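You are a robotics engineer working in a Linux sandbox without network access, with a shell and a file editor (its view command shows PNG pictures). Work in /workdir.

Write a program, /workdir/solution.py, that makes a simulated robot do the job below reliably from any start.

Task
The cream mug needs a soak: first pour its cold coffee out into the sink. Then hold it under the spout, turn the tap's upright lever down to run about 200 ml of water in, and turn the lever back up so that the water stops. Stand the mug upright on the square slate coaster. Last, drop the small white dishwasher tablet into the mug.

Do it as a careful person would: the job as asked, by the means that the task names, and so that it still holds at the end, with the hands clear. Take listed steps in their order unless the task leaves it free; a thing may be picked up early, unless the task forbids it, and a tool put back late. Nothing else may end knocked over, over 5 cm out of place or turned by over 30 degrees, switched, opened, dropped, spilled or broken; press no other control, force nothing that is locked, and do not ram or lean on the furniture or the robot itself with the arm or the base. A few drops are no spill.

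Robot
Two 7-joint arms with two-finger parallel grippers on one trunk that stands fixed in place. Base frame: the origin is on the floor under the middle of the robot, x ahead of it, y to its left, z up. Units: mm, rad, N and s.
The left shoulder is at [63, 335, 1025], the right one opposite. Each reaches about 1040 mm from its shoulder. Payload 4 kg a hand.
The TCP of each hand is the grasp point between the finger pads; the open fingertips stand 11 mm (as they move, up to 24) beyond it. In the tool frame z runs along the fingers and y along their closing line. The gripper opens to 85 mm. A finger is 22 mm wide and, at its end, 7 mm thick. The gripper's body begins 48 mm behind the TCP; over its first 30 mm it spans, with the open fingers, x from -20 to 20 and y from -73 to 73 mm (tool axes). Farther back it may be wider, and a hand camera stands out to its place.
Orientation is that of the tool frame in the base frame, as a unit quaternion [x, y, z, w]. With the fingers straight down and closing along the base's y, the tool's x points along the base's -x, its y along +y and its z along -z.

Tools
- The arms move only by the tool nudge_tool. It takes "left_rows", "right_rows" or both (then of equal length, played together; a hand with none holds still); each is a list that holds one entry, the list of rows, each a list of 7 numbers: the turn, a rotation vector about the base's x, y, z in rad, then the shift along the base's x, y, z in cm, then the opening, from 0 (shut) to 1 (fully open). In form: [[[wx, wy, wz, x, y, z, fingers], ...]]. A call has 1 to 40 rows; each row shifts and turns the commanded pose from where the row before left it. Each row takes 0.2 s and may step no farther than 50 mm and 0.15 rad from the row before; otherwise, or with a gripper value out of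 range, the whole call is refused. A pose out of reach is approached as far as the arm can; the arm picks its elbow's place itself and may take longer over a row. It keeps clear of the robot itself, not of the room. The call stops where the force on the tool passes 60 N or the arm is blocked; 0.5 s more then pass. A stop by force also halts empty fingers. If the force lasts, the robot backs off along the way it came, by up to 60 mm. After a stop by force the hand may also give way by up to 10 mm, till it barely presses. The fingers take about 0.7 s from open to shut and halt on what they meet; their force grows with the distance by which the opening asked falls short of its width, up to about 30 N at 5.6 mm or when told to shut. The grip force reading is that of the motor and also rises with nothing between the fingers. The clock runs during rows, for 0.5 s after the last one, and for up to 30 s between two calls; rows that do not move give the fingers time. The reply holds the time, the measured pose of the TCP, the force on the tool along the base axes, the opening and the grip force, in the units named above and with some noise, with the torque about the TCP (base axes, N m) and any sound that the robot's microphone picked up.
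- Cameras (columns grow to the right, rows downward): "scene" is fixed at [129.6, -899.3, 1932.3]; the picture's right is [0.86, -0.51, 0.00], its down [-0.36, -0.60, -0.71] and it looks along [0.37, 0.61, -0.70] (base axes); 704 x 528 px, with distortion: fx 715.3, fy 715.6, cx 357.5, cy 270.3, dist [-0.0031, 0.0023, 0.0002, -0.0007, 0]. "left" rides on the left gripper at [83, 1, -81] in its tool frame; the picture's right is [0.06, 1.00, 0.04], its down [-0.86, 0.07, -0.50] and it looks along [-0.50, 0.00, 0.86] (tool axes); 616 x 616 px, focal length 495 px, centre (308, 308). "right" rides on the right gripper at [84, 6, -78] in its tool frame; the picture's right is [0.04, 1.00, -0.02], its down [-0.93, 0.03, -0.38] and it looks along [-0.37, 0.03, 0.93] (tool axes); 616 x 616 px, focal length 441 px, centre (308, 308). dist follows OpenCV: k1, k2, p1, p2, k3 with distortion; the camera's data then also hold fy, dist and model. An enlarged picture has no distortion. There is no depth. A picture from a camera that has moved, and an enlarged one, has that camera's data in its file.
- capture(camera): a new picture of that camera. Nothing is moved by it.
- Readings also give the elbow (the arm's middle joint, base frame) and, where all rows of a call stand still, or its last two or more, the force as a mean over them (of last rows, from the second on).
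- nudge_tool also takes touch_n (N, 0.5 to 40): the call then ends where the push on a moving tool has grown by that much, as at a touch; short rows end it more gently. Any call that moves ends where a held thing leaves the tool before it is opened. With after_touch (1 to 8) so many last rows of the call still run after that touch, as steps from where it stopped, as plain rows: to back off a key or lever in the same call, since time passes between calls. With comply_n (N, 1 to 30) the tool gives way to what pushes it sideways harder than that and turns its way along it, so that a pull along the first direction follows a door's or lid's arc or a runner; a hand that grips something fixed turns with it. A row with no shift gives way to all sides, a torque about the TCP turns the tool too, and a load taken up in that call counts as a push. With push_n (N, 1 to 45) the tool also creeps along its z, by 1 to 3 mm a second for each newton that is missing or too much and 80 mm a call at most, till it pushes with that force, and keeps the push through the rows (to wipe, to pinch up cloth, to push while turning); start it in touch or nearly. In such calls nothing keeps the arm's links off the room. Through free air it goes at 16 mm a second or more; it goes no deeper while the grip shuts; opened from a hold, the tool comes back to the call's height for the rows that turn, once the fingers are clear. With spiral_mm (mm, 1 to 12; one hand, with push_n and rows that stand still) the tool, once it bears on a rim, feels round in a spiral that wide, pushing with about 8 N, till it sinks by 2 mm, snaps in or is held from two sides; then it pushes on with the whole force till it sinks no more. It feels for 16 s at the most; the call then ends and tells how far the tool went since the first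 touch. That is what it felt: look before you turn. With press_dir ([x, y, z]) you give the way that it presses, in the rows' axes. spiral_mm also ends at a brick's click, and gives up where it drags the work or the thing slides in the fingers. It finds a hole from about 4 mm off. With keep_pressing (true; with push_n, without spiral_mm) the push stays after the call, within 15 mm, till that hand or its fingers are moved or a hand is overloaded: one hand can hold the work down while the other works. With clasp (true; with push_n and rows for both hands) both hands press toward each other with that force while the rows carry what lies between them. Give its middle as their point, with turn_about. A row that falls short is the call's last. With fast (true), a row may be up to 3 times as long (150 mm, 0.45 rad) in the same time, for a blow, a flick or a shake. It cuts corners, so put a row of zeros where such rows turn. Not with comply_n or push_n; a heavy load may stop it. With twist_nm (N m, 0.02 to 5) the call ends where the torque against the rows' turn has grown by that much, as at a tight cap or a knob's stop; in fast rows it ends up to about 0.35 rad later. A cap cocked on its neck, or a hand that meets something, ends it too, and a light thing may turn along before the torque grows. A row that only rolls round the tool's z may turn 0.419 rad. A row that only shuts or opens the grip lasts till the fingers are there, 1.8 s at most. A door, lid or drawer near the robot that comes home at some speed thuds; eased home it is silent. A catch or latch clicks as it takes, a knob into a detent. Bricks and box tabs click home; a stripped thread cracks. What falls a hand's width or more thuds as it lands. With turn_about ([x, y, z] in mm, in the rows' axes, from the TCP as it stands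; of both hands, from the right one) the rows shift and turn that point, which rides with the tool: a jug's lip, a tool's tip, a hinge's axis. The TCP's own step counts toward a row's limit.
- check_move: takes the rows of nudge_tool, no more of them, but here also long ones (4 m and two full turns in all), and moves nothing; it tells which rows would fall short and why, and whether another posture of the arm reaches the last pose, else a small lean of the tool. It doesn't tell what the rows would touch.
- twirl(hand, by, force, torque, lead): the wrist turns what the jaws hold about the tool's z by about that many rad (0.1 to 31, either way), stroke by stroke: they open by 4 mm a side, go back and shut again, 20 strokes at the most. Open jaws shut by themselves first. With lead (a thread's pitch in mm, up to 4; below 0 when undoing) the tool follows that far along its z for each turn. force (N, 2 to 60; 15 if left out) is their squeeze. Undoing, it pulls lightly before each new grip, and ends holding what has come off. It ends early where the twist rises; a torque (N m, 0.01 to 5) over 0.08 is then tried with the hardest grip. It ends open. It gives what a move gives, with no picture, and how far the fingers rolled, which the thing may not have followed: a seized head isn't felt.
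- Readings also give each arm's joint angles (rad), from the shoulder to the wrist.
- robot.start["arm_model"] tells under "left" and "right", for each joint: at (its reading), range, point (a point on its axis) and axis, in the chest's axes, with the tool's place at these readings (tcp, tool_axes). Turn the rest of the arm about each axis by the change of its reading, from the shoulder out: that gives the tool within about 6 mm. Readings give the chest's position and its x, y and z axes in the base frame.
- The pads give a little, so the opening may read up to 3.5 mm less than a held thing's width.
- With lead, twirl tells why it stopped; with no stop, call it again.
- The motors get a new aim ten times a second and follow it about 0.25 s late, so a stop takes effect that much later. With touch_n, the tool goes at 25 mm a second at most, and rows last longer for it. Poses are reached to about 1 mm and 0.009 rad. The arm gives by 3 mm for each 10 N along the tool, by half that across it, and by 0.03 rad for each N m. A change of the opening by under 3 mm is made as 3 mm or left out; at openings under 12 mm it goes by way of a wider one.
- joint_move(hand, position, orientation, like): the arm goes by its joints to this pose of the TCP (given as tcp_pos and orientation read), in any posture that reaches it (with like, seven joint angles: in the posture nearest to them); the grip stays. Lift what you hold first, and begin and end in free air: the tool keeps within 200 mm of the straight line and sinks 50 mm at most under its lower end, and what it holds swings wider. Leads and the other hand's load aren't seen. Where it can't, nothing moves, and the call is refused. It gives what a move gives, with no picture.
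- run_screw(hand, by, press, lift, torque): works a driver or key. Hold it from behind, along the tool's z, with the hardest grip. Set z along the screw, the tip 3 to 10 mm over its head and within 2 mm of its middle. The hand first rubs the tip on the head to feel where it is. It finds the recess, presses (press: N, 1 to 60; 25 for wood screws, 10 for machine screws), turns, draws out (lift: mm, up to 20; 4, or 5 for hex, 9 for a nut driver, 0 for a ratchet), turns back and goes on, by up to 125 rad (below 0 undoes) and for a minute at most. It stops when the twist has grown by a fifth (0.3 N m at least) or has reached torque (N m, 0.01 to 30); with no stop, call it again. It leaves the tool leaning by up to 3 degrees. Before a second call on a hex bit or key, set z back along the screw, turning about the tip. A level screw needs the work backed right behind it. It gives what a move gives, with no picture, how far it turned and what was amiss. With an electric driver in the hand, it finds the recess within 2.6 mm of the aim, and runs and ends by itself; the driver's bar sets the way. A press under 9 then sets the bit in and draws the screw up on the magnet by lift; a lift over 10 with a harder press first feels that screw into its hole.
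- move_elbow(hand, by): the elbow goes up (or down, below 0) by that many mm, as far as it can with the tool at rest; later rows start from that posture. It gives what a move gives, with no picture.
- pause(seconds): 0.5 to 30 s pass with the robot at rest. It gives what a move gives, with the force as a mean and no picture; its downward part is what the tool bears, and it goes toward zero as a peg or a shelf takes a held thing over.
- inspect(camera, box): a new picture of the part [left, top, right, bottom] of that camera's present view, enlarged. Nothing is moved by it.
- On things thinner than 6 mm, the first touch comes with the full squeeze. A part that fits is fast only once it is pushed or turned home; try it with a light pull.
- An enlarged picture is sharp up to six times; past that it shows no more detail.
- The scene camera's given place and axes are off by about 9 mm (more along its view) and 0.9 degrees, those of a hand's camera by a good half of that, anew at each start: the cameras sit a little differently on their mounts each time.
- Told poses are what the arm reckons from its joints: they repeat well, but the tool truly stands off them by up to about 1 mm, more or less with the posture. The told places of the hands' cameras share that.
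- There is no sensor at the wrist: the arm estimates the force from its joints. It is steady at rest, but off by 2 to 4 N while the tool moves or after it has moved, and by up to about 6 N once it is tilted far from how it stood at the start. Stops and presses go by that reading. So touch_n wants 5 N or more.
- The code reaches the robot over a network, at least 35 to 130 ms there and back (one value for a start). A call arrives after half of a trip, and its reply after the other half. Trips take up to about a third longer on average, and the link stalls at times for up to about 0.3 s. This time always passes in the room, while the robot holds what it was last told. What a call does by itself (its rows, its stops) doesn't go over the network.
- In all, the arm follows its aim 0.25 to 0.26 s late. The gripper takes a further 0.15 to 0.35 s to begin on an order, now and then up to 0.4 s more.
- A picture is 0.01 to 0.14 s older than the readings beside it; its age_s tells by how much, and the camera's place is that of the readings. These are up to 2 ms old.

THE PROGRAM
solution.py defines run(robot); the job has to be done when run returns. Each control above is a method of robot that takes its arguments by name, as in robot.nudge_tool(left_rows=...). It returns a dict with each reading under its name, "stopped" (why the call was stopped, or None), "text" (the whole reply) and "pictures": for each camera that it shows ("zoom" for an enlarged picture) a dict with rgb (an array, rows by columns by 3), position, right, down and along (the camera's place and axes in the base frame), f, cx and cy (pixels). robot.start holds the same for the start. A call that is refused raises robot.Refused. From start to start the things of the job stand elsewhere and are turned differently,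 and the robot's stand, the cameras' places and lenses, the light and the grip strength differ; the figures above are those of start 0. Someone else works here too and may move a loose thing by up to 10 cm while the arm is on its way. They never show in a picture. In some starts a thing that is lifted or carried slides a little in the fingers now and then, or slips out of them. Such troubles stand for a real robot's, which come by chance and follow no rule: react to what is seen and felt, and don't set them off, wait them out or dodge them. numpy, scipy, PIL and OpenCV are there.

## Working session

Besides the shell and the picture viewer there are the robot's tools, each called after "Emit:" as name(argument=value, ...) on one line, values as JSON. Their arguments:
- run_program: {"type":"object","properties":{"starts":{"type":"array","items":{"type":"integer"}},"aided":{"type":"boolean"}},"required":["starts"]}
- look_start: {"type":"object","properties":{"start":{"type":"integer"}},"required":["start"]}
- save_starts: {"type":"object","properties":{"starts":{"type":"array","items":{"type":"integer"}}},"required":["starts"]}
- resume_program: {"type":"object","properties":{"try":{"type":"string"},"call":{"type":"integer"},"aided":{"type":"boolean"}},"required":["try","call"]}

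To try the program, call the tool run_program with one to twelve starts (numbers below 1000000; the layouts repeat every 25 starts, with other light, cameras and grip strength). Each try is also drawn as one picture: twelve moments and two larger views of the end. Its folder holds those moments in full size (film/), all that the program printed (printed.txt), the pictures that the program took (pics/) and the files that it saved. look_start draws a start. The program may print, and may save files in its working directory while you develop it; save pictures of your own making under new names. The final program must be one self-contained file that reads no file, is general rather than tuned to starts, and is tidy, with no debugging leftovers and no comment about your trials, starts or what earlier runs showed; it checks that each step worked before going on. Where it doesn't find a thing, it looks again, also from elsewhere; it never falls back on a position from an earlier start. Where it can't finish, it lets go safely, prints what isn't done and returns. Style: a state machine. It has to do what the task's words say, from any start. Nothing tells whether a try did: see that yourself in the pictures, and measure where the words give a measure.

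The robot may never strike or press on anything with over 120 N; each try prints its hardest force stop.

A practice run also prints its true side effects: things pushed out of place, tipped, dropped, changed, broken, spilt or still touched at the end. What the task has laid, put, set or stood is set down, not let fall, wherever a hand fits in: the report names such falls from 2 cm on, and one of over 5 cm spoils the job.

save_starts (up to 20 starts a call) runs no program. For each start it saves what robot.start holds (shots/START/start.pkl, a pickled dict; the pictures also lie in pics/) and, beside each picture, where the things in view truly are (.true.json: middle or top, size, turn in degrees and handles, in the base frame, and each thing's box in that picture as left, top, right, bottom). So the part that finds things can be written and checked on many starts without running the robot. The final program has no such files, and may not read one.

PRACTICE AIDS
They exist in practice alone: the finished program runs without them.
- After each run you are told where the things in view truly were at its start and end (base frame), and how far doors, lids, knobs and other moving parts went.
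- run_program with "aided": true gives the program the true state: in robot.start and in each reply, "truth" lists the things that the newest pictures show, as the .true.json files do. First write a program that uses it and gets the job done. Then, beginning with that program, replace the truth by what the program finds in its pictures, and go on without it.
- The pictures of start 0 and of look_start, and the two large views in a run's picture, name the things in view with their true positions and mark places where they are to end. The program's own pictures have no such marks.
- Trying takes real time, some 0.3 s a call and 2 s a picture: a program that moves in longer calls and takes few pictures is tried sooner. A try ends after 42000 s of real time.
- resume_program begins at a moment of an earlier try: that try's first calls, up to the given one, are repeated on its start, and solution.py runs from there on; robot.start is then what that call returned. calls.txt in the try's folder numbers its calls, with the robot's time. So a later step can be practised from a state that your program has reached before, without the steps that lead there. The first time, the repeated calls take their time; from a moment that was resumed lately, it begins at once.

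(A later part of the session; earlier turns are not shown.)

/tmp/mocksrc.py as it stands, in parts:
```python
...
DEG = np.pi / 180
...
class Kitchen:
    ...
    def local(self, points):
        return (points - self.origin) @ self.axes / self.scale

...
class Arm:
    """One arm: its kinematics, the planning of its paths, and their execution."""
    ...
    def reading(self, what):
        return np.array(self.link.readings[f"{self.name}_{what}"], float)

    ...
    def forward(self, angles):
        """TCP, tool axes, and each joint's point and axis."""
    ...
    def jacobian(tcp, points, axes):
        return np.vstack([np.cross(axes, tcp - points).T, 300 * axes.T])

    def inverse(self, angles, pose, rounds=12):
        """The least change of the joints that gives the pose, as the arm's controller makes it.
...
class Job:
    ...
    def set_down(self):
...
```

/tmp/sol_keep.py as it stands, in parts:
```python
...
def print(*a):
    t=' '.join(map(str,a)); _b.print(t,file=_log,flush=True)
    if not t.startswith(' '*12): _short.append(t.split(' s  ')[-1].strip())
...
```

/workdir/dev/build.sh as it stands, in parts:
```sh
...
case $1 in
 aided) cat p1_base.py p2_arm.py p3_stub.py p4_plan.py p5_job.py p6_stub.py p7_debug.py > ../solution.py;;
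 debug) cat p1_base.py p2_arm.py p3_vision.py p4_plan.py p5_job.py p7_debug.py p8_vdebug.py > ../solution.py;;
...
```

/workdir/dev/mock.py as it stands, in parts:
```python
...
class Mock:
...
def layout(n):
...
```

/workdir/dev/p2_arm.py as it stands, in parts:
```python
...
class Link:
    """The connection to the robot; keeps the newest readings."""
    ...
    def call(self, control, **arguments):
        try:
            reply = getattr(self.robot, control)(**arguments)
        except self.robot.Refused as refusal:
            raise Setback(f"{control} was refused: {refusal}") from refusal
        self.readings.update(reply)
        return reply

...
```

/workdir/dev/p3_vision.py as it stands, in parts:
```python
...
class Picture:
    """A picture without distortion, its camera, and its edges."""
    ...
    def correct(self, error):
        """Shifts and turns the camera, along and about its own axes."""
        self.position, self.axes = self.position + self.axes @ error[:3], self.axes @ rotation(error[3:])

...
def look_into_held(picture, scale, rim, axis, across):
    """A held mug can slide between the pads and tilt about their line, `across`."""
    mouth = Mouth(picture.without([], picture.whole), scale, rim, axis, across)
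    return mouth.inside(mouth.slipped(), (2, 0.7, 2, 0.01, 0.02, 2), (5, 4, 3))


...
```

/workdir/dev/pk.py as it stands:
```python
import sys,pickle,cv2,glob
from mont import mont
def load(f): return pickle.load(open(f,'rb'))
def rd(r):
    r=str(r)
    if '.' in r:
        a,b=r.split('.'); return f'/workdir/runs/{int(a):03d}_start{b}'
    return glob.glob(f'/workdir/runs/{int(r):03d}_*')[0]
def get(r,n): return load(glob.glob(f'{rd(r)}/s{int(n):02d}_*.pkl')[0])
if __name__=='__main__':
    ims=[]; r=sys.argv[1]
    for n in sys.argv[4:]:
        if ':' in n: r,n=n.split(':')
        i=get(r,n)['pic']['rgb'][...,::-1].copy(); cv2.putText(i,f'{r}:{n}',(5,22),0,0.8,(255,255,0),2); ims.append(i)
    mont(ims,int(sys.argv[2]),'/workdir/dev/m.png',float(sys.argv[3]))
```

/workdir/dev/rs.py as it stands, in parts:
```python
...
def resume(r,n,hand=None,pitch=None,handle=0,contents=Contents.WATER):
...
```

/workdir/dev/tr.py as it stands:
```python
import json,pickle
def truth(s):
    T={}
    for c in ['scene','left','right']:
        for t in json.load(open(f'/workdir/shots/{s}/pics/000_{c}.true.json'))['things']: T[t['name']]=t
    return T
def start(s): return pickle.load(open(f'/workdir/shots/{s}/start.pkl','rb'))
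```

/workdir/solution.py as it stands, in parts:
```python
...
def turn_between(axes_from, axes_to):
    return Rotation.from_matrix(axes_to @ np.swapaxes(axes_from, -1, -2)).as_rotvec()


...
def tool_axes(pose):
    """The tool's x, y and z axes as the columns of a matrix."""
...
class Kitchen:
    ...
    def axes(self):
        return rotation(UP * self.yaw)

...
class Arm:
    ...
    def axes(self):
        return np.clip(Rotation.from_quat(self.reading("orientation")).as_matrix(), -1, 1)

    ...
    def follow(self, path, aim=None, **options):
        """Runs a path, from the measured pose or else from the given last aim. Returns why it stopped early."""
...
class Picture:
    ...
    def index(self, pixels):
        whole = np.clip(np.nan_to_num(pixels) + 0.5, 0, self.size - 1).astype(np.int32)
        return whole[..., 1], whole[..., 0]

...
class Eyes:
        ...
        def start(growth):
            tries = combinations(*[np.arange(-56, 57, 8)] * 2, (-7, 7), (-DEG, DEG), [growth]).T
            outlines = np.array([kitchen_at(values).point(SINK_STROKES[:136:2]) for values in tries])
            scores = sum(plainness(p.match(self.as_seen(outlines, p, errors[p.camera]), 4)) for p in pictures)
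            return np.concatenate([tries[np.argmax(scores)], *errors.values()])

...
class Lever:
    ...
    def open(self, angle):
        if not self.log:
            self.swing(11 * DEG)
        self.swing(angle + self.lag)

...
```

```bash
cd /workdir/dev && cat mock.py | head -120; cat > r2.py <<'EOF'
from rs import *
m,J=resume('28.172',54,'right',20)
a=J.arms['right']; J.parked={'left'}
print('q0',a.reading('joint angles').round(2),'range',a.low.round(2),a.high.round(2))
np.set_printoptions(precision=2,suppress=True,linewidth=200)
_run=Arm.run
def run(s,path,aim=None):
    q=s.reading('joint angles')
    print('legs',[len(l) for l in path])
    for i,p in enumerate(np.vstack(path)):
        q2,e,err=s.inverse(q,p); tcp,_,pts,ax=s.forward(q2); sv=np.linalg.svd(s.jacobian(tcp,pts,ax))[1][-1]
        print(i,J.kitchen.local(p[:3]).round(),(p[3:5]/DEG).round(),q2.round(2),round(np.abs(q2-q).max(),2),round(err,1),round(sv),round(e[2])); q=q2
    raise SystemExit
Arm.run=run
J.notice_moves=lambda *a: False
J.set_down()
EOF
python3 r2.py
```

```text
"""Kinematic stand-in for the robot, to test the planner on many layouts."""
import sys,io,contextlib,time as _t,copy
src=''.join(open(f'/workdir/dev/{p}.py').read() for p in ['p1_base','p2_arm','p3_stub','p4_plan','p5_job','p6_stub','p7_debug'])
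open('/tmp/mocksrc.py','w').write(src); exec(compile(src,'/tmp/mocksrc.py','exec'))
Lever.hand_pose=lambda s,aim,angle:lever_pose(s.kitchen,s.grip,aim,angle)
from tr import truth,start
time.sleep=lambda s:TRUE["robot"].rep(s)
class Mock:
    MOCK=1
    class Refused(Exception): pass
    def __init__(s,st,T):
        s.T=T; s.t=0; TRUE.clear(); TRUE.update(T); s.k=true_kitchen()
        T['tap lever']={'name':'tap lever','now':0,'handles':[s.k.point(Kitchen.LEVER_GRIP)]}
        s.start=dict(st,truth=list(T.values())); L=Link(s); s.A={h:Arm(L,h) for h in HANDS}
        s.q={h:np.array(st[h+'_joint angles']) for h in HANDS}; s.w={h:85. for h in HANDS}; s.held={h:None for h in HANDS}; s.water=0; s.mingap=99; s.short=0; s.picks=0; s.lv=None; s.jm=0; s.br=0; s.M=0
    def rep(s,dt):
        s.t+=dt; s.water+=dt*1.7*s.T['tap lever']['now']; d={'stopped':None,'time_s':round(s.t,1),'truth':list(s.T.values())}
        for h in HANDS:
            t,R,P,_=s.A[h].forward(s.q[h]); F=[0,0,-s.water/102]
            d.update({h+'_tcp_pos':t,h+'_orientation':Rotation.from_matrix(R).as_quat(),h+'_joint angles':s.q[h],h+'_elbow':P[3],h+'_opening':s.w[h],h+'_wrist_force':F,h+'_mean force':F})
        return d
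    def pose(s,t,R):
        az=azimuth_of(R[:,2]) if abs(R[2,2])<0.9999 else 0.; p=make_pose(t,az,np.arcsin(np.clip(-R[2,2],-1,1))); x=R[:,0]@tool_axes(p); p[5]=np.arctan2(x[1],x[0]); return p
    def capture(s,camera): return dict(s.rep(0.1),pictures={})
    def pause(s,seconds): return s.rep(seconds+0.5)
    def move_elbow(s,hand,by):
        a=s.A[hand]; t,R,P,A=a.forward(s.q[hand]); p=s.pose(t,R); z0=P[3][2]; s.br+=by<0
        for i in range(60):
            t,R,P,A=a.forward(s.q[hand]); n=np.linalg.svd(np.vstack([np.cross(A,t-P).T,300*A.T]))[2][-1]
            c=[a.inverse(s.q[hand]+0.05*g*n,p) for g in(1,-1)]; c=max(c,key=lambda c:c[1][2]*by)
            if (c[1][2]-P[3][2])*np.sign(by)<=0.05 or c[2]>1 or abs(P[3][2]-z0)>abs(by): break
            s.q[hand]=c[0]
        return s.rep(2)
    def joint_move(s,hand,position,orientation,like):
        s.jm+=1
        s.q[hand],_,e=s.A[hand].inverse(np.array(like),s.pose(np.array(position),Rotation.from_quat(orientation).as_matrix())); assert e<2; return s.rep(8)
    def nudge_tool(s,left_rows=None,right_rows=None,**k):
        h='left' if left_rows else 'right'; rows=np.array((left_rows or right_rows)[0]); a=s.A[h]
        assert len(rows)<=40 and norm(rows[:,:3]).max()<=0.15 and norm(rows[:,3:6]).max()<=5,(len(rows),norm(rows[:,:3]).max(),norm(rows[:,3:6]).max())
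        t,R,_,_=a.forward(s.q[h]); o=HANDS[1-HANDS.index(h)]; to,Ro,Po,_=s.A[o].forward(s.q[o]); ob=Obstacles(s.k,likely_clutter(s.k)[:1],s.A[o].balls(s.pose(to,Ro),Po[3],s.w[o],a.load))
        for r in rows:
            t=t+10*r[3:6]; R=rotation(r[:3])@R; p=s.pose(t,R); s.q[h],el,e=a.inverse(s.q[h],p); s.short=max(s.short,e)
            s.M=max(s.M,a.moment(p,el,a.load.mass)); g=ob.gap(a.balls(p,el,s.w[h],a.load))
            if g<min(s.mingap,0): print('            GAP',g)
            s.mingap=min(s.mingap,g); H=s.held[h]
            if r[6]*85>s.w[h]: s.held[h]=None; s.w[h]=r[6]*85
            elif H=='lever':
                d=(t-s.lv)@s.k.axes; s.T['tap lever']['now']=max(0,np.arctan2(-d[0],d[2]+93)/DEG)
            elif H:
                m=s.T[H[0]]; c=t+R@H[1]; m['centre']=c; m['yaw']=azimuth_of(R@H[2])/DEG; m['foot_top_z']=[round(c[2]-m['size'][2]/2),round(c[2]+m['size'][2]/2)]
                if H[0]=='mug' and abs(p[5])>1.5 and p[4]<1.2: s.water=0
                l=s.k.local(c); floor=s.k.top-(170*s.k.scale if abs(l[0])<185 and abs(l[1])<168 else 0)
                if 'touch_n' in k and m['foot_top_z'][0]<=floor: return dict(s.rep(0.5),stopped='touch')
            elif r[6]*85<s.w[h]:
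                s.w[h]=r[6]*85
                for n,rad in(('dishwasher tablet',30),('mug',45)):
                    m=s.T[n]
                    if r[6]==0 and norm(np.array(m['centre'])-t)<rad:
                        s.held[h]=(n,(m['centre']-t)@R,heading(m['yaw']*DEG)@R); s.picks+=1
                        s.w[h]=m['size'][1] if n=='mug' or abs(s.held[h][2][1])<0.5 else m['size'][0]
                if r[6]==0 and norm(t-s.k.point(Kitchen.LEVER_GRIP))<20: s.held[h]='lever'; s.w[h]=11.; s.lv=t
            s.rep(0.2)
        return s.rep(0.5)
def layout(n):
    st=start(n%25); T=copy.deepcopy(truth(n%25))
    if n<25: return st,T
    rng=np.random.default_rng(n); TRUE.update(T); k=true_kitchen()
    rob=k.local(np.zeros(3))*k.scale+rng.uniform(-1,1,3)*[12,40,0]; yaw=k.yaw+rng.uniform(-4,4)*DEG
    o=-rotation(UP*yaw)@rob; T['sink bowl']['centre']=[o[0],o[1],0]; T['sink bowl']['yaw']=yaw/DEG-90; k=true_kitchen(); P=[]
    for name,lo,hi,far in(('mug',(-270,-600),(30,-260),950),('slate coaster',(-150,-520),(235,-280),980),('dishwasher tablet',(-295,-700),(95,-250),900)):
        while 1:
            p=k.point([*rng.uniform(lo,hi),0])
            if all(norm(p-q)>115 for q in P) and all(norm(p[:2]-t[:2])>r+40 for t,r in likely_clutter(k)) and min(norm(p[:2]-[60,y]) for y in(330,-330))<far: break
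        P.append(p); T[name]['centre'][:2]=p[:2]; T[name]['yaw']=rng.uniform(-180,180)
    return st,T
if __name__=='__main__':
    ns=eval(sys.argv[1])
    import signal
    def _alarm(*a): signal.alarm(1); raise TimeoutError()
    signal.signal(signal.SIGALRM,_alarm)
    for n in ns:
        st,T=layout(n); m=Mock(st,T); buf=io.StringIO(); t0=_t.time(); signal.alarm(120)
        if len(ns)==1: print({n:m.k.local(np.array(T[n]['centre'])).round() for n in ('mug','slate coaster','dishwasher tablet')},T['mug']['yaw']-m.k.yaw/DEG, m.k.local(np.zeros(3)),m.k.yaw/DEG)
        try:
            with contextlib.redirect_stdout(buf): run(m)
        except Exception as e:
            if len(ns)==1: raise
            print(n,'EXC',repr(e)[:100]); continue
        finally:
            signal.alarm(0)
            if len(ns)==1: print(buf.getvalue())
        o=buf.getvalue().split('\n'); why=[o[i-1].strip() for i,l in enumerate(o) if 'RECOVER' in l]
        lv=[l.split('lever: ')[1].split(' #')[0]+l.split(']')[1].split('err')[0] for l in o if 'to the lever:' in l][:1]
        print(n,f'yaw {m.k.yaw/DEG:.0f} t {m.t:.0f} cpu {_t.time()-t0:.0f} picks {m.picks} jm {m.jm} br {m.br} M {m.M:.0f} gap {m.mingap:.0f} short {m.short:.0f} water {m.water:.0f}',*lv,'STAND' if any('FILL_ST' in l for l in o) else '',o[-2][:60],why[:2],flush=True)
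q0 [ 0.1  0.8 -0.7  2.   2.1  1.3 -2.5] range [-3.  -2.2 -3.   0.  -3.  -2.  -3. ] [3.  2.2 3.  2.5 3.  2.  3. ]
legs [15, 22, 24]
0 [ -70. -269.  104.] [-20.  20.] [ 0.05  0.74 -0.67  2.    2.1   1.29 -2.45] 0.02 0.1 112 1338
1 [ -74. -270.  111.] [-20.  20.] [ 0.05  0.72 -0.68  2.01  2.09  1.29 -2.44] 0.02 0.1 111 1344
2 [ -77. -271.  118.] [-20.  20.] [ 0.04  0.7  -0.68  2.01  2.08  1.28 -2.43] 0.02 0.1 110 1349
3 [ -81. -273.  129.] [-20.  20.] [ 0.03  0.67 -0.69  2.02  2.06  1.27 -2.42] 0.03 0.2 109 1357
4 [ -86. -274.  139.] [-20.  20.] [ 0.02  0.64 -0.7   2.03  2.04  1.26 -2.4 ] 0.03 0.2 108 1365
5 [ -95. -278.  161.] [-20.  20.] [ 0.    0.58 -0.72  2.04  2.    1.23 -2.36] 0.06 0.0 105 1379
6 [-105. -281.  182.] [-20.  20.] [-0.02  0.52 -0.75  2.04  1.95  1.2  -2.32] 0.06 0.0 103 1393
7 [-114. -284.  203.] [-20.  20.] [-0.04  0.45 -0.77  2.04  1.9   1.16 -2.28] 0.06 0.0 100 1405
8 [-123. -287.  224.] [-20.  20.] [-0.07  0.39 -0.78  2.04  1.85  1.12 -2.23] 0.06 0.0 97 1415
9 [-132. -291.  245.] [-20.  20.] [-0.1   0.33 -0.8   2.03  1.79  1.08 -2.17] 0.06 0.0 94 1425
10 [-142. -294.  266.] [-20.  20.] [-0.13  0.26 -0.82  2.02  1.73  1.04 -2.1 ] 0.07 0.0 90 1432
11 [-151. -297.  287.] [-20.  20.] [-0.16  0.2  -0.83  2.01  1.67  0.99 -2.03] 0.07 0.0 86 1438
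12 [-160. -300.  308.] [-20.  20.] [-0.2   0.13 -0.83  1.99  1.59  0.95 -1.95] 0.08 0.0 81 1442
13 [-166. -303.  323.] [-20.  20.] [-0.22  0.09 -0.83  1.97  1.54  0.91 -1.89] 0.06 0.0 78 1444
14 [-170. -304.  330.] [-20.  20.] [-0.23  0.07 -0.83  1.96  1.51  0.9  -1.86] 0.03 0.3 76 1445
15 [-166. -308.  333.] [-19.  20.] [-0.26  0.04 -0.81  1.96  1.51  0.83 -1.84] 0.07 0.0 72 1445
16 [-162. -312.  337.] [-17.  20.] [-0.29  0.03 -0.8   1.97  1.51  0.76 -1.82] 0.07 0.0 68 1445
17 [-158. -316.  340.] [-16.  20.] [-0.32  0.01 -0.77  1.97  1.51  0.69 -1.79] 0.07 0.0 62 1445
18 [-152. -322.  346.] [-14.  20.] [-0.35 -0.01 -0.74  1.96  1.51  0.59 -1.75] 0.1 0.0 54 1445
19 [-145. -328.  351.] [-12.  20.] [-0.38 -0.03 -0.71  1.96  1.5   0.49 -1.71] 0.1 0.0 46 1445
20 [-139. -334.  356.] [-10.  20.] [-0.41 -0.04 -0.67  1.95  1.48  0.4  -1.66] 0.09 0.0 37 1445
21 [-133. -340.  362.] [-8. 20.] [-0.44 -0.04 -0.63  1.94  1.45  0.31 -1.59] 0.09 0.0 29 1445
22 [-131. -343.  364.] [-7. 20.] [-0.45 -0.04 -0.62  1.93  1.43  0.27 -1.55] 0.04 0.0 26 1445
23 [-129. -345.  366.] [-6. 20.] [-0.46 -0.04 -0.6   1.93  1.4   0.24 -1.51] 0.04 0.0 22 1445
24 [-126. -348.  368.] [-6. 20.] [-0.46 -0.04 -0.59  1.92  1.36  0.21 -1.46] 0.05 0.0 19 1445
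25 [-124. -350.  370.] [-5. 20.] [-0.47 -0.04 -0.57  1.91  1.31  0.17 -1.39] 0.07 0.0 16 1445
26 [-121. -353.  373.] [-4. 20.] [-0.47 -0.04 -0.55  1.91  1.23  0.14 -1.3 ] 0.09 0.1 14 1445
27 [-120. -354.  374.] [-3. 20.] [-0.46 -0.04 -0.53  1.9   1.15  0.12 -1.21] 0.08 0.1 12 1445
28 [-118. -356.  375.] [-3. 20.] [-0.44 -0.04 -0.49  1.9   1.06  0.11 -1.11] 0.1 0.1 10 1445
29 [-117. -358.  377.] [-2. 20.] [-0.41 -0.04 -0.45  1.89  0.94  0.09 -0.98] 0.13 0.2 9 1445
30 [-115. -359.  378.] [-2. 20.] [-0.34 -0.04 -0.37  1.89  0.76  0.08 -0.8 ] 0.18 0.1 8 1445
31 [-113. -361.  380.] [-1. 19.] [-0.25 -0.03 -0.27  1.88  0.57  0.07 -0.6 ] 0.2 0.2 8 1445
32 [-113. -362.  380.] [-1. 19.] [-0.19 -0.03 -0.21  1.88  0.47  0.07 -0.49] 0.1 0.3 8 1445
33 [-112. -362.  381.] [-1. 19.] [-0.12 -0.03 -0.13  1.88  0.37  0.07 -0.38] 0.11 0.3 8 1445
34 [-111. -363.  382.] [-1. 19.] [-0.05 -0.04 -0.06  1.88  0.26  0.07 -0.26] 0.12 0.3 8 1445
35 [-110. -364.  383.] [-0. 19.] [ 0.03 -0.04  0.03  1.88  0.15  0.07 -0.15] 0.11 0.3 8 1445
36 [-109. -365.  383.] [-0. 19.] [ 0.11 -0.04  0.11  1.88  0.04  0.07 -0.04] 0.11 0.2 8 1445
37 [-108. -365.  382.] [ 0. 19.] [ 0.12 -0.03  0.12  1.88  0.03  0.07 -0.02] 0.01 0.1 8 1445
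38 [-107. -365.  381.] [ 0. 19.] [ 0.12 -0.03  0.13  1.88  0.02  0.06 -0.01] 0.01 0.1 7 1445
39 [-105. -365.  379.] [ 0. 19.] [ 0.13 -0.03  0.13  1.88  0.01  0.06 -0.01] 0.01 0.1 6 1445
40 [-104. -365.  378.] [ 0. 19.] [ 0.14 -0.02  0.14  1.88  0.    0.05  0.  ] 0.01 0.1 6 1445
41 [ -98. -365.  372.] [ 0. 19.] [ 0.15 -0.01  0.16  1.88 -0.04  0.03  0.04] 0.04 0.3 3 1445
42 [ -93. -365.  367.] [ 0. 19.] [ 0.05  0.01  0.06  1.88 -0.21  0.02  0.21] 0.17 0.3 2 1445
43 [ -85. -365.  359.] [ 0. 19.] [-0.09  0.04 -0.09  1.88 -0.22 -0.01  0.22] 0.15 0.2 5 1445
44 [ -77. -365.  351.] [ 0. 19.] [-0.13  0.07 -0.13  1.88 -0.21 -0.04  0.22] 0.04 0.1 9 1444
45 [ -60. -365.  334.] [ 0. 19.] [-0.14  0.12 -0.15  1.87 -0.2  -0.08  0.21] 0.05 0.0 17 1442
46 [ -44. -366.  318.] [ 0. 19.] [-0.14  0.18 -0.16  1.86 -0.2  -0.13  0.21] 0.05 0.0 25 1439
47 [ -28. -366.  302.] [ 0. 19.] [-0.14  0.23 -0.16  1.85 -0.19 -0.17  0.22] 0.05 0.0 32 1434
48 [ -11. -366.  285.] [ 0. 19.] [-0.13  0.29 -0.16  1.83 -0.19 -0.21  0.22] 0.05 0.0 39 1429
49 [   5. -366.  269.] [ 0. 19.] [-0.13  0.34 -0.17  1.81 -0.18 -0.25  0.22] 0.05 0.0 45 1422
50 [  21. -366.  253.] [ 0. 19.] [-0.12  0.39 -0.17  1.79 -0.18 -0.28  0.22] 0.05 0.0 51 1414
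51 [  38. -366.  236.] [ 0. 19.] [-0.12  0.45 -0.17  1.76 -0.17 -0.3   0.22] 0.05 0.0 56 1404
52 [  54. -366.  220.] [ 0. 19.] [-0.12  0.5  -0.17  1.73 -0.16 -0.33  0.22] 0.05 0.0 61 1394
53 [  70. -367.  204.] [ 0. 19.] [-0.11  0.56 -0.16  1.7  -0.16 -0.35  0.22] 0.05 0.0 65 1382
54 [  87. -367.  188.] [ 0. 19.] [-0.11  0.61 -0.16  1.66 -0.15 -0.36  0.22] 0.05 0.0 69 1370
55 [ 103. -367.  171.] [ 0. 19.] [-0.1   0.66 -0.16  1.62 -0.15 -0.37  0.23] 0.05 0.0 72 1357
56 [ 119. -367.  155.] [ 0. 19.] [-0.1   0.72 -0.16  1.57 -0.15 -0.38  0.23] 0.05 0.0 75 1342
57 [ 127. -367.  147.] [ 0. 19.] [-0.1   0.74 -0.16  1.55 -0.14 -0.38  0.23] 0.03 0.2 76 1335
58 [ 135. -367.  139.] [ 0. 19.] [-0.1   0.77 -0.16  1.52 -0.14 -0.38  0.23] 0.03 0.2 77 1327
59 [ 146. -367.  128.] [ 0. 19.] [-0.09  0.81 -0.16  1.49 -0.14 -0.38  0.23] 0.04 0.3 78 1317
60 [ 152. -367.  122.] [ 0. 19.] [-0.09  0.82 -0.16  1.47 -0.14 -0.38  0.23] 0.02 0.1 78 1311
```

```bash
cd /workdir/dev && cat p1_base.py p2_arm.py p3_vision.py > ../solution.py && python3 - <<'EOF'
import pickle,glob,numpy as np
d=pickle.load(open(glob.glob('/workdir/runs/028_start172/s54_*')[0],'rb'))
open('/workdir/solution.py','a').write(f'''
def note(*a): pass
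def run(robot):
    np.set_printoptions(precision=2,suppress=True)
    L=Link(robot)
    r=L.readings
    print(r['right_joint angles'], r['right_tcp_pos'])
    R=Rotation.from_quat(r['right_orientation']).as_matrix(); t=np.array(r['right_tcp_pos'])
    for i in range(2):
        p=Picture(L.call('capture',camera='right')['pictures']['right'],'right'); p.correct(np.array({d['errors']['right'].tolist()}))
        print(look_into_held(p,{d['job']['mug']['scale']},t+R@np.array({d['hold'][0].tolist()}),R@np.array({d['hold'][1].tolist()}),R[:,1]).volume)
        L.call('pause',seconds=1.5)
    L.call('capture',camera='scene')
''')
EOF
```

```text
(no output)
```

Emit:
resume_program(try="028_start172", call=145)

```text
start 172: the program crashed; ended at 367 s after 3 calls; force stops 0; side effects: spilled 32 ml or g; mug is still touched; something was spilt; picture: runs/029_start172/film.png
truly, at the start (base frame, mm): mug middle [574.0, -516.0, 933.0], turned -173.0 degrees; sink bowl middle [745.0, 26.0, 733.0], turned -89.0 degrees; slate coaster middle [896.0, -330.0, 889.0], turned -127.0 degrees; dishwasher tablet middle [563.0, -292.0, 894.0], turned -48.0 degrees
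truly, at the end (base frame, mm): mug middle [658.0, -333.0, 1243.0], turned -26.0 degrees; sink bowl middle [745.0, 26.0, 733.0], turned -89.0 degrees; slate coaster middle [896.0, -330.0, 889.0], turned -127.0 degrees; dishwasher tablet middle [563.0, -292.0, 894.0], turned -48.0 degrees; tap spout middle [896.0, 28.0, 1151.0], turned to 0.0 degrees (shut 0.0, open 60.0)
truly, parts that move: tap spout turns from 0 (shut) to 60 (open) degrees: 0 at the start, 0 to 0 on the way, 0 at the end; kettle lid turns from 0 (shut) to 82 (open) degrees: -0 at the start, -0 to -0 on the way, -0 at the end; dishwasher program dial turns from 0 (shut) to 240 (open) degrees: 0 at the start, 0 to 0 on the way, 0 at the end; dishwasher power button slides from 0 (shut) to 2 (open) mm: -0 at the start, -0 to -0 on the way, -0 at the end; kettle switch turns from 0 (shut) to 14 (open) degrees: -0 at the start, -0 to -0 on the way, -0 at the end; dishwasher start button slides from 0 (shut) to 2 (open) mm: -0 at the start, -0 to -0 on the way, -0 at the end; tap lever turns from 0 (shut) to 40 (open) degrees: 0 at the start, 0 to 14.2 on the way, 0 at the end
[-0.021, -0.031, -0.03, 1.876, 0.236, 0.066, -0.239] [640.7, -327.6, 1257.7]
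None
Traceback (most recent call last):
  File "solution.py", line 1388, in run
    print(look_into_held(p,0.9748188534332015,t+R@np.array([37.4319300477496, 0.30771935208331164, -11.429731838571367]),R@np.array([0.9429408942855915, 0.004543481744652514, -0.3329291616207911]),R[:,1]).volume)
          ~~~~~~~~~~~~~~^^^^^^^^^^^^^^^^^^^^^^^^^^^^^^^^^^^^^^^^^^^^^^^^^^^^^^^^^^^^^^^^^^^^^^^^^^^^^^^^^^^^^^^^^^^^^^^^^^^^^^^^^^^^^^^^^^^^^^^^^^^^^^^^^^^^^^^^^^^^^^^^^^^^^^^^^^^^^^^^^^^^^^^^^^^^^^^^^^^^
  File "solution.py", line 1218, in look_into_held
    return mouth.inside(mouth.slipped(), (2, 0.7, 2, 0.01, 0.02, 2), (5, 4, 3))
           ~~~~~~~~~~~~^^^^^^^^^^^^^^^^^^^^^^^^^^^^^^^^^^^^^^^^^^^^^^^^^^^^^^^^
  File "solution.py", line 1198, in inside
    height = max(self.HEIGHTS[i] for i, in peaks(scores, 3, 9) if scores[i] >= 0.8 * scores.max())
                                           ~~~~~^^^^^^^^^^^^^^
  File "solution.py", line 899, in peaks
    return [np.unravel_index(tops[i], scores.shape) for i, in best(-scores.flat[tops], count)]
                                                              ^^^^
NameError: name 'best' is not defined
```

```bash
cd /workdir/dev && python3 - <<'EOF'
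s=open('/workdir/solution.py').read()
i=s.index('\ndef note(*a): pass')
open('/workdir/solution.py','w').write(s[:i]+open('p4_plan.py').read()+s[i:])
EOF
```

```text
(no output)
```

Emit:
resume_program(try="028_start172", call=144)

```text
start 172: the program ran to its end; ended at 365 s after 5 calls; force stops 0; side effects: mug is still touched; picture: runs/030_start172/film.png
truly, at the start (base frame, mm): mug middle [574.0, -516.0, 933.0], turned -173.0 degrees; sink bowl middle [745.0, 26.0, 733.0], turned -89.0 degrees; slate coaster middle [896.0, -330.0, 889.0], turned -127.0 degrees; dishwasher tablet middle [563.0, -292.0, 894.0], turned -48.0 degrees
truly, at the end (base frame, mm): mug middle [596.0, -285.0, 1198.0], turned -45.0 degrees; sink bowl middle [745.0, 26.0, 733.0], turned -89.0 degrees; slate coaster middle [896.0, -330.0, 889.0], turned -127.0 degrees; dishwasher tablet middle [563.0, -292.0, 894.0], turned -48.0 degrees; tap spout middle [896.0, 28.0, 1151.0], turned to 0.0 degrees (shut 0.0, open 60.0)
truly, parts that move: tap spout turns from 0 (shut) to 60 (open) degrees: 0 at the start, 0 to 0 on the way, 0 at the end; kettle lid turns from 0 (shut) to 82 (open) degrees: -0 at the start, -0 to -0 on the way, -0 at the end; dishwasher program dial turns from 0 (shut) to 240 (open) degrees: 0 at the start, 0 to 0 on the way, 0 at the end; dishwasher power button slides from 0 (shut) to 2 (open) mm: -0 at the start, -0 to -0 on the way, -0 at the end; kettle switch turns from 0 (shut) to 14 (open) degrees: -0 at the start, -0 to -0 on the way, -0 at the end; dishwasher start button slides from 0 (shut) to 2 (open) mm: -0 at the start, -0 to -0 on the way, -0 at the end; tap lever turns from 0 (shut) to 40 (open) degrees: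 0 at the start, 0 to 14.2 on the way, 0 at the end
[-0.232, 0.061, -0.827, 1.97, 1.518, 0.887, -1.862] [581.0, -271.9, 1205.7]
191.0298918119896
190.70353572314818
```

```bash
cd /workdir/dev && sed -i 's/    raise SystemExit/    import pickle; pickle.dump(path,open("\/tmp\/path.pkl","wb")); raise SystemExit/' r2.py && python3 r2.py >/dev/null; cat > r3.py <<'EOF'
import pickle,glob,numpy as np,sys
d=pickle.load(open(glob.glob('/workdir/runs/028_start172/s54_*')[0],'rb')); path=pickle.load(open('/tmp/path.pkl','rb'))
st=pickle.load(open('/workdir/runs/028_start172/start.pkl','rb'))
src=''.join(open(f'/workdir/dev/{p}.py').read() for p in ['p1_base','p2_arm','p3_vision','p4_plan'])
open('/workdir/solution.py','w').write(src+f'''
def note(*a): print(*a)
def run(robot):
    np.set_printoptions(precision=2,suppress=True)
    L=Link(robot); L.readings['arm_model']={st['arm_model']!r}; a=Arm(L,'right'); a.grip=0
    P=np.array({np.vstack(path[1:]).tolist()})
    def look():
        p=Picture(L.call('capture',camera='right')['pictures']['right'],'right'); p.correct(np.array({d['errors']['right'].tolist()}))
        look_into_held(p,{d['job']['mug']['scale']},a.tcp+a.axes@np.array({d['hold'][0].tolist()}),a.axes@np.array({d['hold'][1].tolist()}),a.axes[:,1])
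    for part in {sys.argv[1]}:
        t=L.clock; a.follow([part]); print(len(part),round(L.clock-t,1),a.reading('joint angles'),a.tcp-part[-1,:3],turn_between(tool_axes(part[-1]),a.axes)/DEG); look()
''')
EOF
python3 r3.py "[P[:7],P[7:14],P[14:22],P[22:32],P[32:]]"
```

```text
(no output)
```

Emit:
resume_program(try="028_start172", call=144)

```text
start 172: the program ran to its end; ended at 376 s after 10 calls; force stops 0; side effects: spilled 6 ml or g; mug is still touched; something was spilt; picture: runs/031_start172/film.png
truly, at the start (base frame, mm): mug middle [574.0, -516.0, 933.0], turned -173.0 degrees; sink bowl middle [745.0, 26.0, 733.0], turned -89.0 degrees; slate coaster middle [896.0, -330.0, 889.0], turned -127.0 degrees; dishwasher tablet middle [563.0, -292.0, 894.0], turned -48.0 degrees
truly, at the end (base frame, mm): mug middle [914.0, -338.0, 995.0], turned -25.0 degrees; sink bowl middle [745.0, 26.0, 733.0], turned -89.0 degrees; slate coaster middle [896.0, -330.0, 889.0], turned -127.0 degrees; dishwasher tablet middle [563.0, -292.0, 894.0], turned -48.0 degrees; sponge middle [961.0, -614.0, 902.0]; tap lever middle [972.0, -29.0, 956.0], turned to 0.0 degrees (shut 0.0, open 40.0); tap spout middle [896.0, 28.0, 1151.0], turned to 0.0 degrees (shut 0.0, open 60.0)
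truly, parts that move: tap spout turns from 0 (shut) to 60 (open) degrees: 0 at the start, 0 to 0 on the way, 0 at the end; tap lever turns from 0 (shut) to 40 (open) degrees: 0 at the start, 0 to 0 on the way, 0 at the end
7 1.9 [-0.43 -0.04 -0.62  1.94  1.47  0.31 -1.61] [ 0.27  0.84 -0.24] [ 0.27 -0.12 -0.04]
inside 0.87 0.61 [-0.47  0.37  0.71] [ 0.16 -0.13] 194 0.2
7 3.3 [-0.43 -0.04 -0.48  1.9   1.06  0.11 -1.11] [ 0.55 -0.99  0.57] [-0.06 -0.07  0.01]
inside 0.88 0.56 [-0.61 -0.27  0.51] [ 0.12 -0.15] 200 0.17
8 3.5 [ 0.04 -0.04  0.03  1.87  0.16  0.07 -0.16] [ 0.16  0.88 -0.72] [ 0.01  0.18 -0.41]
inside 0.89 0.58 [-0.29  0.11  0.5 ] [ 0.14 -0.12] 185 0.12
10 4.0 [-0.44  0.2  -0.52  1.85 -0.67 -0.16  0.74] [-0.88 -0.52  0.22] [-0.07  0.25  0.09]
inside 0.86 0.36 [-0.44  0.55 -0.55] [-0.06 -0.24] 163 0.13
14 4.5 [-0.3   0.89 -0.53  1.46 -0.41 -0.45  0.74] [ 0.5  -0.32 -0.16] [ 0.19 -0.23  0.13]
inside 0.86 0.65 [-0.11 -0.23 -1.94] [ 0.09 -0.36] 185 0.16
```

```bash
cd /workdir/dev && cat mk2.sh; cat > s1.py <<'EOF'
from mock import *
_run=Arm.run; OUT=[]
def run_(s,path,aim=None):
    if s.load.mass>0:
        q=s.reading('joint angles'); r=[]
        for p in np.vstack(path):
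            q2,e,err=s.inverse(q,p); tcp,_,pts,ax=s.forward(q2); sv=np.linalg.svd(s.jacobian(tcp,pts,ax))[1][-1]
            r.append([sv,np.abs(q2-q)[:4].max(),np.abs(q2-q)[4:].max(),*q2,abs(p[5])]); q=q2
        r=np.array(r); i=r[:,0].argmin()
        if r[:,-1].max()<0.1: OUT.append((s.load.mass,len(r),r[0,0],r[i,0],r[-1,0],r[:,1].max(),r[:,2].max(),r[i,3:10]))
    return _run(s,path,aim)
Arm.run=run_
for n in eval(sys.argv[1]):
    st,T=layout(n); m=Mock(st,T); OUT.clear(); buf=io.StringIO()
    with contextlib.redirect_stdout(buf): run(m)
    print(n,buf.getvalue().split('\n')[-2],'t',round(m.t),'jm',m.jm,len(OUT),'paths')
    for o in OUT:
        if o[3]<25 or o[5]>0.1: print('    mass %.2f rows %d sv %.0f %.0f %.0f  big %.2f wrist %.2f'%o[:7],o[7].round(2).tolist(),flush=True)
EOF
(python3 s1.py "range(0,25,2)" > /tmp/a.txt & python3 s1.py "range(1,25,2)" > /tmp/b.txt; wait); cat /tmp/a.txt /tmp/b.txt; grep -n "class Contents" -A6 p*.py | head
```

```text
#!/bin/bash
cd /workdir/dev; export OMP_NUM_THREADS=1
timeout 570 python3 mock.py "list($1)[0::2]" > /tmp/m1.txt 2>&1 & timeout 570 python3 mock.py "list($1)[1::2]" > /tmp/m2.txt 2>&1; wait
cat /tmp/m1.txt /tmp/m2.txt | sort -n | cut -c1-230
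0 The job is done. t 251 jm 4 10 paths
    mass 0.73 rows 9 sv 65 65 77  big 0.14 wrist 0.12 [0.09, 0.84, -0.47, 1.53, 0.49, -0.17, -0.03]
    mass 0.73 rows 80 sv 70 14 48  big 0.19 wrist 0.14 [1.19, -0.36, 0.75, 2.22, 1.36, -0.04, -1.08]
2 The job is done. t 260 jm 5 11 paths
    mass 0.73 rows 12 sv 91 5 5  big 0.14 wrist 0.12 [0.51, 0.25, 0.05, 1.67, -1.76, 0.01, 1.75]
    mass 0.73 rows 49 sv 53 15 56  big 0.17 wrist 0.21 [-2.16, 0.07, -2.2, 1.9, 1.11, 0.13, -1.09]
4 The job is done. t 317 jm 6 14 paths
    mass 0.63 rows 61 sv 85 27 111  big 0.19 wrist 0.07 [1.71, 0.12, 1.58, 2.22, -1.9, 0.75, 2.15]
    mass 0.63 rows 56 sv 79 7 102  big 0.28 wrist 0.13 [0.38, 0.44, -0.37, 1.53, -1.7, 0.05, 1.89]
    mass 0.73 rows 62 sv 82 2 84  big 0.19 wrist 0.15 [0.46, 0.01, 0.15, 2.08, 0.06, 0.0, -0.06]
6 The job is done. t 268 jm 3 9 paths
    mass 0.63 rows 61 sv 88 15 43  big 0.13 wrist 0.14 [0.44, 0.61, 0.94, 2.07, 1.36, -0.05, -2.02]
8 The job is done. t 293 jm 6 14 paths
    mass 0.73 rows 44 sv 43 26 64  big 0.13 wrist 0.11 [0.96, 0.77, 0.69, 1.54, -1.14, -0.02, 0.6]
    mass 0.73 rows 39 sv 63 22 66  big 0.10 wrist 0.08 [1.14, 0.74, 0.82, 1.62, -1.23, 0.01, 0.63]
10 The job is done. t 320 jm 5 14 paths
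    mass 0.73 rows 61 sv 72 33 81  big 0.13 wrist 0.12 [0.69, 0.52, 0.08, 1.3, -1.03, 0.2, 1.04]
    mass 0.73 rows 58 sv 57 6 60  big 0.08 wrist 0.15 [-1.63, 0.37, -1.71, 1.99, 1.66, 0.05, -1.29]
12 The job is done. t 256 jm 4 9 paths
    mass 0.63 rows 12 sv 97 53 53  big 0.12 wrist 0.09 [-0.02, 0.65, 0.13, 1.89, -0.62, -0.19, 0.4]
14 The job is done. t 275 jm 7 11 paths
    mass 0.73 rows 13 sv 61 24 24  big 0.08 wrist 0.08 [0.48, 0.25, -0.01, 1.67, -2.53, 0.0, 2.54]
    mass 0.73 rows 19 sv 31 31 88  big 0.15 wrist 0.06 [0.54, 0.26, 0.06, 1.68, -0.01, -0.02, -0.01]
16 The job is done. t 298 jm 5 9 paths
    mass 0.63 rows 64 sv 74 57 97  big 0.12 wrist 0.08 [-1.91, 0.25, -1.69, 1.99, -0.41, 0.59, 0.98]
18 The job is done. t 251 jm 3 10 paths
    mass 0.73 rows 59 sv 67 10 102  big 0.10 wrist 0.10 [-0.3, 0.33, -0.9, 1.72, -1.36, 0.01, 1.64]
20 The job is done. t 283 jm 7 11 paths
    mass 0.63 rows 27 sv 77 50 61  big 0.10 wrist 0.13 [0.33, 0.73, -0.19, 1.53, 1.17, -0.51, -0.78]
    mass 0.73 rows 17 sv 61 17 17  big 0.08 wrist 0.07 [0.67, 0.25, -0.0, 1.67, 2.23, -0.0, -2.23]
    mass 0.73 rows 30 sv 30 28 72  big 0.12 wrist 0.04 [0.82, 0.22, 0.23, 1.77, -0.04, -0.06, -0.01]
22 The job is done. t 321 jm 5 14 paths
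    mass 0.63 rows 57 sv 76 59 84  big 0.11 wrist 0.06 [0.65, 0.85, -0.43, 0.63, 0.24, 1.18, 0.15]
    mass 0.73 rows 56 sv 67 15 130  big 0.20 wrist 0.23 [-0.47, 1.1, -1.44, 1.91, -1.4, -0.11, 2.53]
    mass 0.73 rows 53 sv 57 10 32  big 0.09 wrist 0.24 [-2.54, -1.0, -2.13, 1.28, -1.48, 0.09, 0.66]
24 The job is done. t 309 jm 4 10 paths
    mass 0.63 rows 26 sv 57 23 104  big 0.12 wrist 0.11 [-0.08, 0.3, 0.13, 1.99, -1.01, 0.14, 1.07]
    mass 0.73 rows 50 sv 66 59 59  big 0.10 wrist 0.05 [-0.05, 0.88, -0.5, 0.63, 0.51, 1.17, -0.26]
1 The job is done. t 251 jm 4 10 paths
    mass 0.73 rows 57 sv 56 14 61  big 0.19 wrist 0.14 [-1.49, 0.05, -1.58, 2.04, -0.71, -0.17, 0.72]
3 The job is done. t 259 jm 5 10 paths
    mass 0.73 rows 39 sv 59 16 49  big 0.06 wrist 0.05 [0.92, 0.67, 0.56, 1.54, -1.27, -0.01, 0.88]
    mass 0.73 rows 56 sv 93 6 75  big 0.15 wrist 0.15 [-0.39, -0.19, -0.43, 2.09, 1.37, 0.01, -1.46]
5 The job is done. t 295 jm 5 9 paths
7 The job is done. t 334 jm 5 14 paths
9 The job is done. t 266 jm 3 9 paths
    mass 0.63 rows 40 sv 89 9 61  big 0.13 wrist 0.11 [-0.47, 0.21, 0.0, 2.17, -1.82, 0.08, 1.89]
11 The job is done. t 323 jm 6 9 paths
13 The job is done. t 317 jm 4 14 paths
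    mass 0.63 rows 48 sv 110 40 113  big 0.12 wrist 0.06 [1.52, 0.2, 1.64, 2.19, -1.87, 0.83, 2.07]
    mass 0.63 rows 39 sv 86 4 32  big 0.07 wrist 0.14 [0.57, 0.17, 0.09, 1.76, -1.64, 0.04, 1.64]
15 The job is done. t 248 jm 4 10 paths
    mass 0.63 rows 32 sv 83 24 24  big 0.10 wrist 0.11 [-0.48, 1.17, -1.16, 1.54, 1.27, -0.01, -0.14]
    mass 0.73 rows 54 sv 75 29 82  big 0.12 wrist 0.13 [-1.84, 0.3, -2.05, 2.07, -1.35, -0.31, 1.52]
17 The job is done. t 259 jm 4 11 paths
    mass 0.63 rows 35 sv 67 2 26  big 0.10 wrist 0.28 [-1.69, -0.14, -2.42, 1.82, 1.59, 0.01, -1.69]
    mass 0.73 rows 48 sv 68 35 67  big 0.14 wrist 0.15 [-1.84, 0.31, -2.11, 2.18, -1.11, -0.34, 1.27]
19 The job is done. t 315 jm 5 16 paths
    mass 0.63 rows 19 sv 121 8 8  big 0.08 wrist 0.15 [-0.38, -0.3, -0.14, 2.22, -1.61, 0.08, 1.59]
    mass 0.73 rows 20 sv 44 18 18  big 0.10 wrist 0.12 [-2.38, 0.34, -2.59, 2.38, 1.66, 0.21, -1.58]
    mass 0.73 rows 43 sv 19 19 80  big 0.06 wrist 0.12 [-2.38, 0.34, -2.59, 2.37, 1.59, 0.21, -1.51]
21 The job is done. t 293 jm 4 14 paths
    mass 0.73 rows 17 sv 25 14 114  big 0.14 wrist 0.14 [-0.32, 1.02, -0.98, 1.61, -1.36, -0.01, 2.31]
    mass 0.73 rows 76 sv 87 21 103  big 0.13 wrist 0.08 [0.3, -0.15, -0.12, 2.19, 0.32, -0.12, -0.33]
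23 The job is done. t 293 jm 5 9 paths
p4_plan.py:11:class Contents(Enum):
p4_plan.py-12-    """What is in the mug; the value is the most that the mug then weighs, in kg."""
p4_plan.py-13-    SLOPS = 0.63    # the coffee, or too much water
p4_plan.py-14-    NOTHING = 0.53
p4_plan.py-15-    WATER = 0.73
p4_plan.py-16-
p4_plan.py-17-
```

```bash
cd /workdir/dev && cat > r3.py <<'EOF'
import pickle,glob,numpy as np,sys
d=pickle.load(open(glob.glob('/workdir/runs/028_start172/s54_*')[0],'rb')); path=pickle.load(open('/tmp/path.pkl','rb'))
st=pickle.load(open('/workdir/runs/028_start172/start.pkl','rb'))
src=''.join(open(f'/workdir/dev/{p}.py').read() for p in ['p1_base','p2_arm','p3_vision','p4_plan'])
open('/workdir/solution.py','w').write(src+f'''
def note(*a): print('    ',*a)
def run(robot):
    np.set_printoptions(precision=2,suppress=True)
    L=Link(robot); L.readings['arm_model']={st['arm_model']!r}; a=Arm(L,'right'); a.grip=0
    P=np.array({np.vstack(path[1:]).tolist()})
    def look(n=1):
        ps=[]
        for i in range(n):
            ps.append(Picture(L.call('capture',camera='right')['pictures']['right'],'right')); print('      ',L.clock,a.tcp,a.reading('wrist_force'))
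        for p in ps:
            p.correct(np.array({d['errors']['right'].tolist()}))
            look_into_held(p,{d['job']['mug']['scale']},a.tcp+a.axes@np.array({d['hold'][0].tolist()}),a.axes@np.array({d['hold'][1].tolist()}),a.axes[:,1])
    def fine(part,k):
        X=np.vstack([a.pose,part]); s=np.linspace(0,len(part),int(k*len(part))+1)[1:]
        return np.array([np.interp(s,np.arange(len(X)),c) for c in X.T]).T
    def do(part,n=1):
        t=L.clock; a.follow([part]); print(len(part),round(L.clock-t,1),a.reading('joint angles'),a.tcp-part[-1,:3],turn_between(tool_axes(part[-1]),a.axes)/DEG); look(n)
    {sys.argv[1]}
''')
EOF
python3 r3.py "look(); do(fine(P[:22],3),3); do(fine(P[22:32],3),3); do(P[32:],3)"
```

```text
(no output)
```

Emit:
resume_program(try="028_start172", call=144)

```text
start 172: the program ran to its end; ended at 390 s after 14 calls; force stops 0; side effects: spilled 31 ml or g; mug is still touched; something was spilt; picture: runs/032_start172/film.png
truly, at the start (base frame, mm): mug middle [574.0, -516.0, 933.0], turned -173.0 degrees; sink bowl middle [745.0, 26.0, 733.0], turned -89.0 degrees; slate coaster middle [896.0, -330.0, 889.0], turned -127.0 degrees; dishwasher tablet middle [563.0, -292.0, 894.0], turned -48.0 degrees
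truly, at the end (base frame, mm): mug middle [913.0, -338.0, 996.0], turned -25.0 degrees; sink bowl middle [745.0, 26.0, 733.0], turned -89.0 degrees; slate coaster middle [896.0, -330.0, 889.0], turned -127.0 degrees; dishwasher tablet middle [563.0, -292.0, 894.0], turned -48.0 degrees; sponge middle [961.0, -614.0, 902.0]; tap lever middle [972.0, -29.0, 956.0], turned to 0.0 degrees (shut 0.0, open 40.0); tap spout middle [896.0, 28.0, 1151.0], turned to 0.0 degrees (shut 0.0, open 60.0)
truly, parts that move: tap spout turns from 0 (shut) to 60 (open) degrees: 0 at the start, 0 to 0 on the way, 0 at the end; tap lever turns from 0 (shut) to 40 (open) degrees: 0 at the start, 0 to 0 on the way, 0 at the end
       358.7 [ 581.  -271.9 1205.7] [-0.6 -0.1 -4.1]
     inside 0.87 0.7 [-0.63 -0.34  0.54] [ 0.06 -0.13] 193 0.24
66 15.7 [ 0.21 -0.04  0.2   1.88  0.05  0.07 -0.04] [-0.04  4.38 -1.02] [0.08 0.09 0.48]
       374.4 [ 640.5 -325.5 1257.6] [ 0.3  2.7 -3.4]
       374.4 [ 640.5 -325.5 1257.6] [ 0.3  2.7 -3.4]
       374.4 [ 640.5 -325.5 1257.6] [ 0.3  2.7 -3.4]
     no level
     no level
     no level
30 9.3 [-0.45  0.21 -0.53  1.85 -0.64 -0.17  0.71] [ 0.92 -3.52  0.12] [-0.05 -0.16 -0.32]
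       383.7 [ 705.1 -333.4 1195.1] [-1.1 -0.1 -2.8]
       383.7 [ 705.1 -333.4 1195.1] [-1.1 -0.1 -2.8]
       383.7 [ 705.1 -333.4 1195.1] [-1.1 -0.1 -2.8]
     inside 0.87 0.56 [0.2  0.44 0.16] [-0.11 -0.22] 153 0.1
     inside 0.86 0.59 [0.27 0.48 0.01] [ 0.14 -0.03] 168 0.13
     inside 0.87 0.61 [0.29 0.52 0.11] [-0.02 -0.06] 158 0.11
14 6.0 [-0.29  0.89 -0.52  1.46 -0.41 -0.45  0.73] [-0.2  -0.22 -0.36] [-0.04 -0.16  0.25]
       389.7 [ 894.9 -330.1 1003.7] [-0.5 -0.1 -2. ]
       389.7 [ 894.9 -330.1 1003.7] [-0.5 -0.1 -2. ]
       389.7 [ 894.9 -330.1 1003.7] [-0.5 -0.1 -2. ]
     inside 0.87 0.62 [-0.53  0.13 -0.13] [ 0.2  -0.11] 164 0.15
     inside 0.88 0.63 [-0.49  0.39 -0.13] [-0.09 -0.08] 161 0.15
     inside 0.88 0.64 [-0.46  0.47 -0.24] [-0.02 -0.11] 162 0.15
```

```bash
cd /workdir/dev && python3 r3.py "do(P[:10])
    np.set_printoptions(precision=3,suppress=True)
    for i in range(10,32):
        t=L.clock; a.follow([P[i:i+1]],aim=P[i-1]); print(i,round(L.clock-t,1),a.reading('joint angles'),a.tcp-P[i,:3])
        if i in (14,18,21,26):
            for j in range(4): L.call('pause',seconds=0.5+0.03*j); print('       ',a.reading('joint angles'),a.tcp-P[i,:3])
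            look()
"
```

```text
(no output)
```

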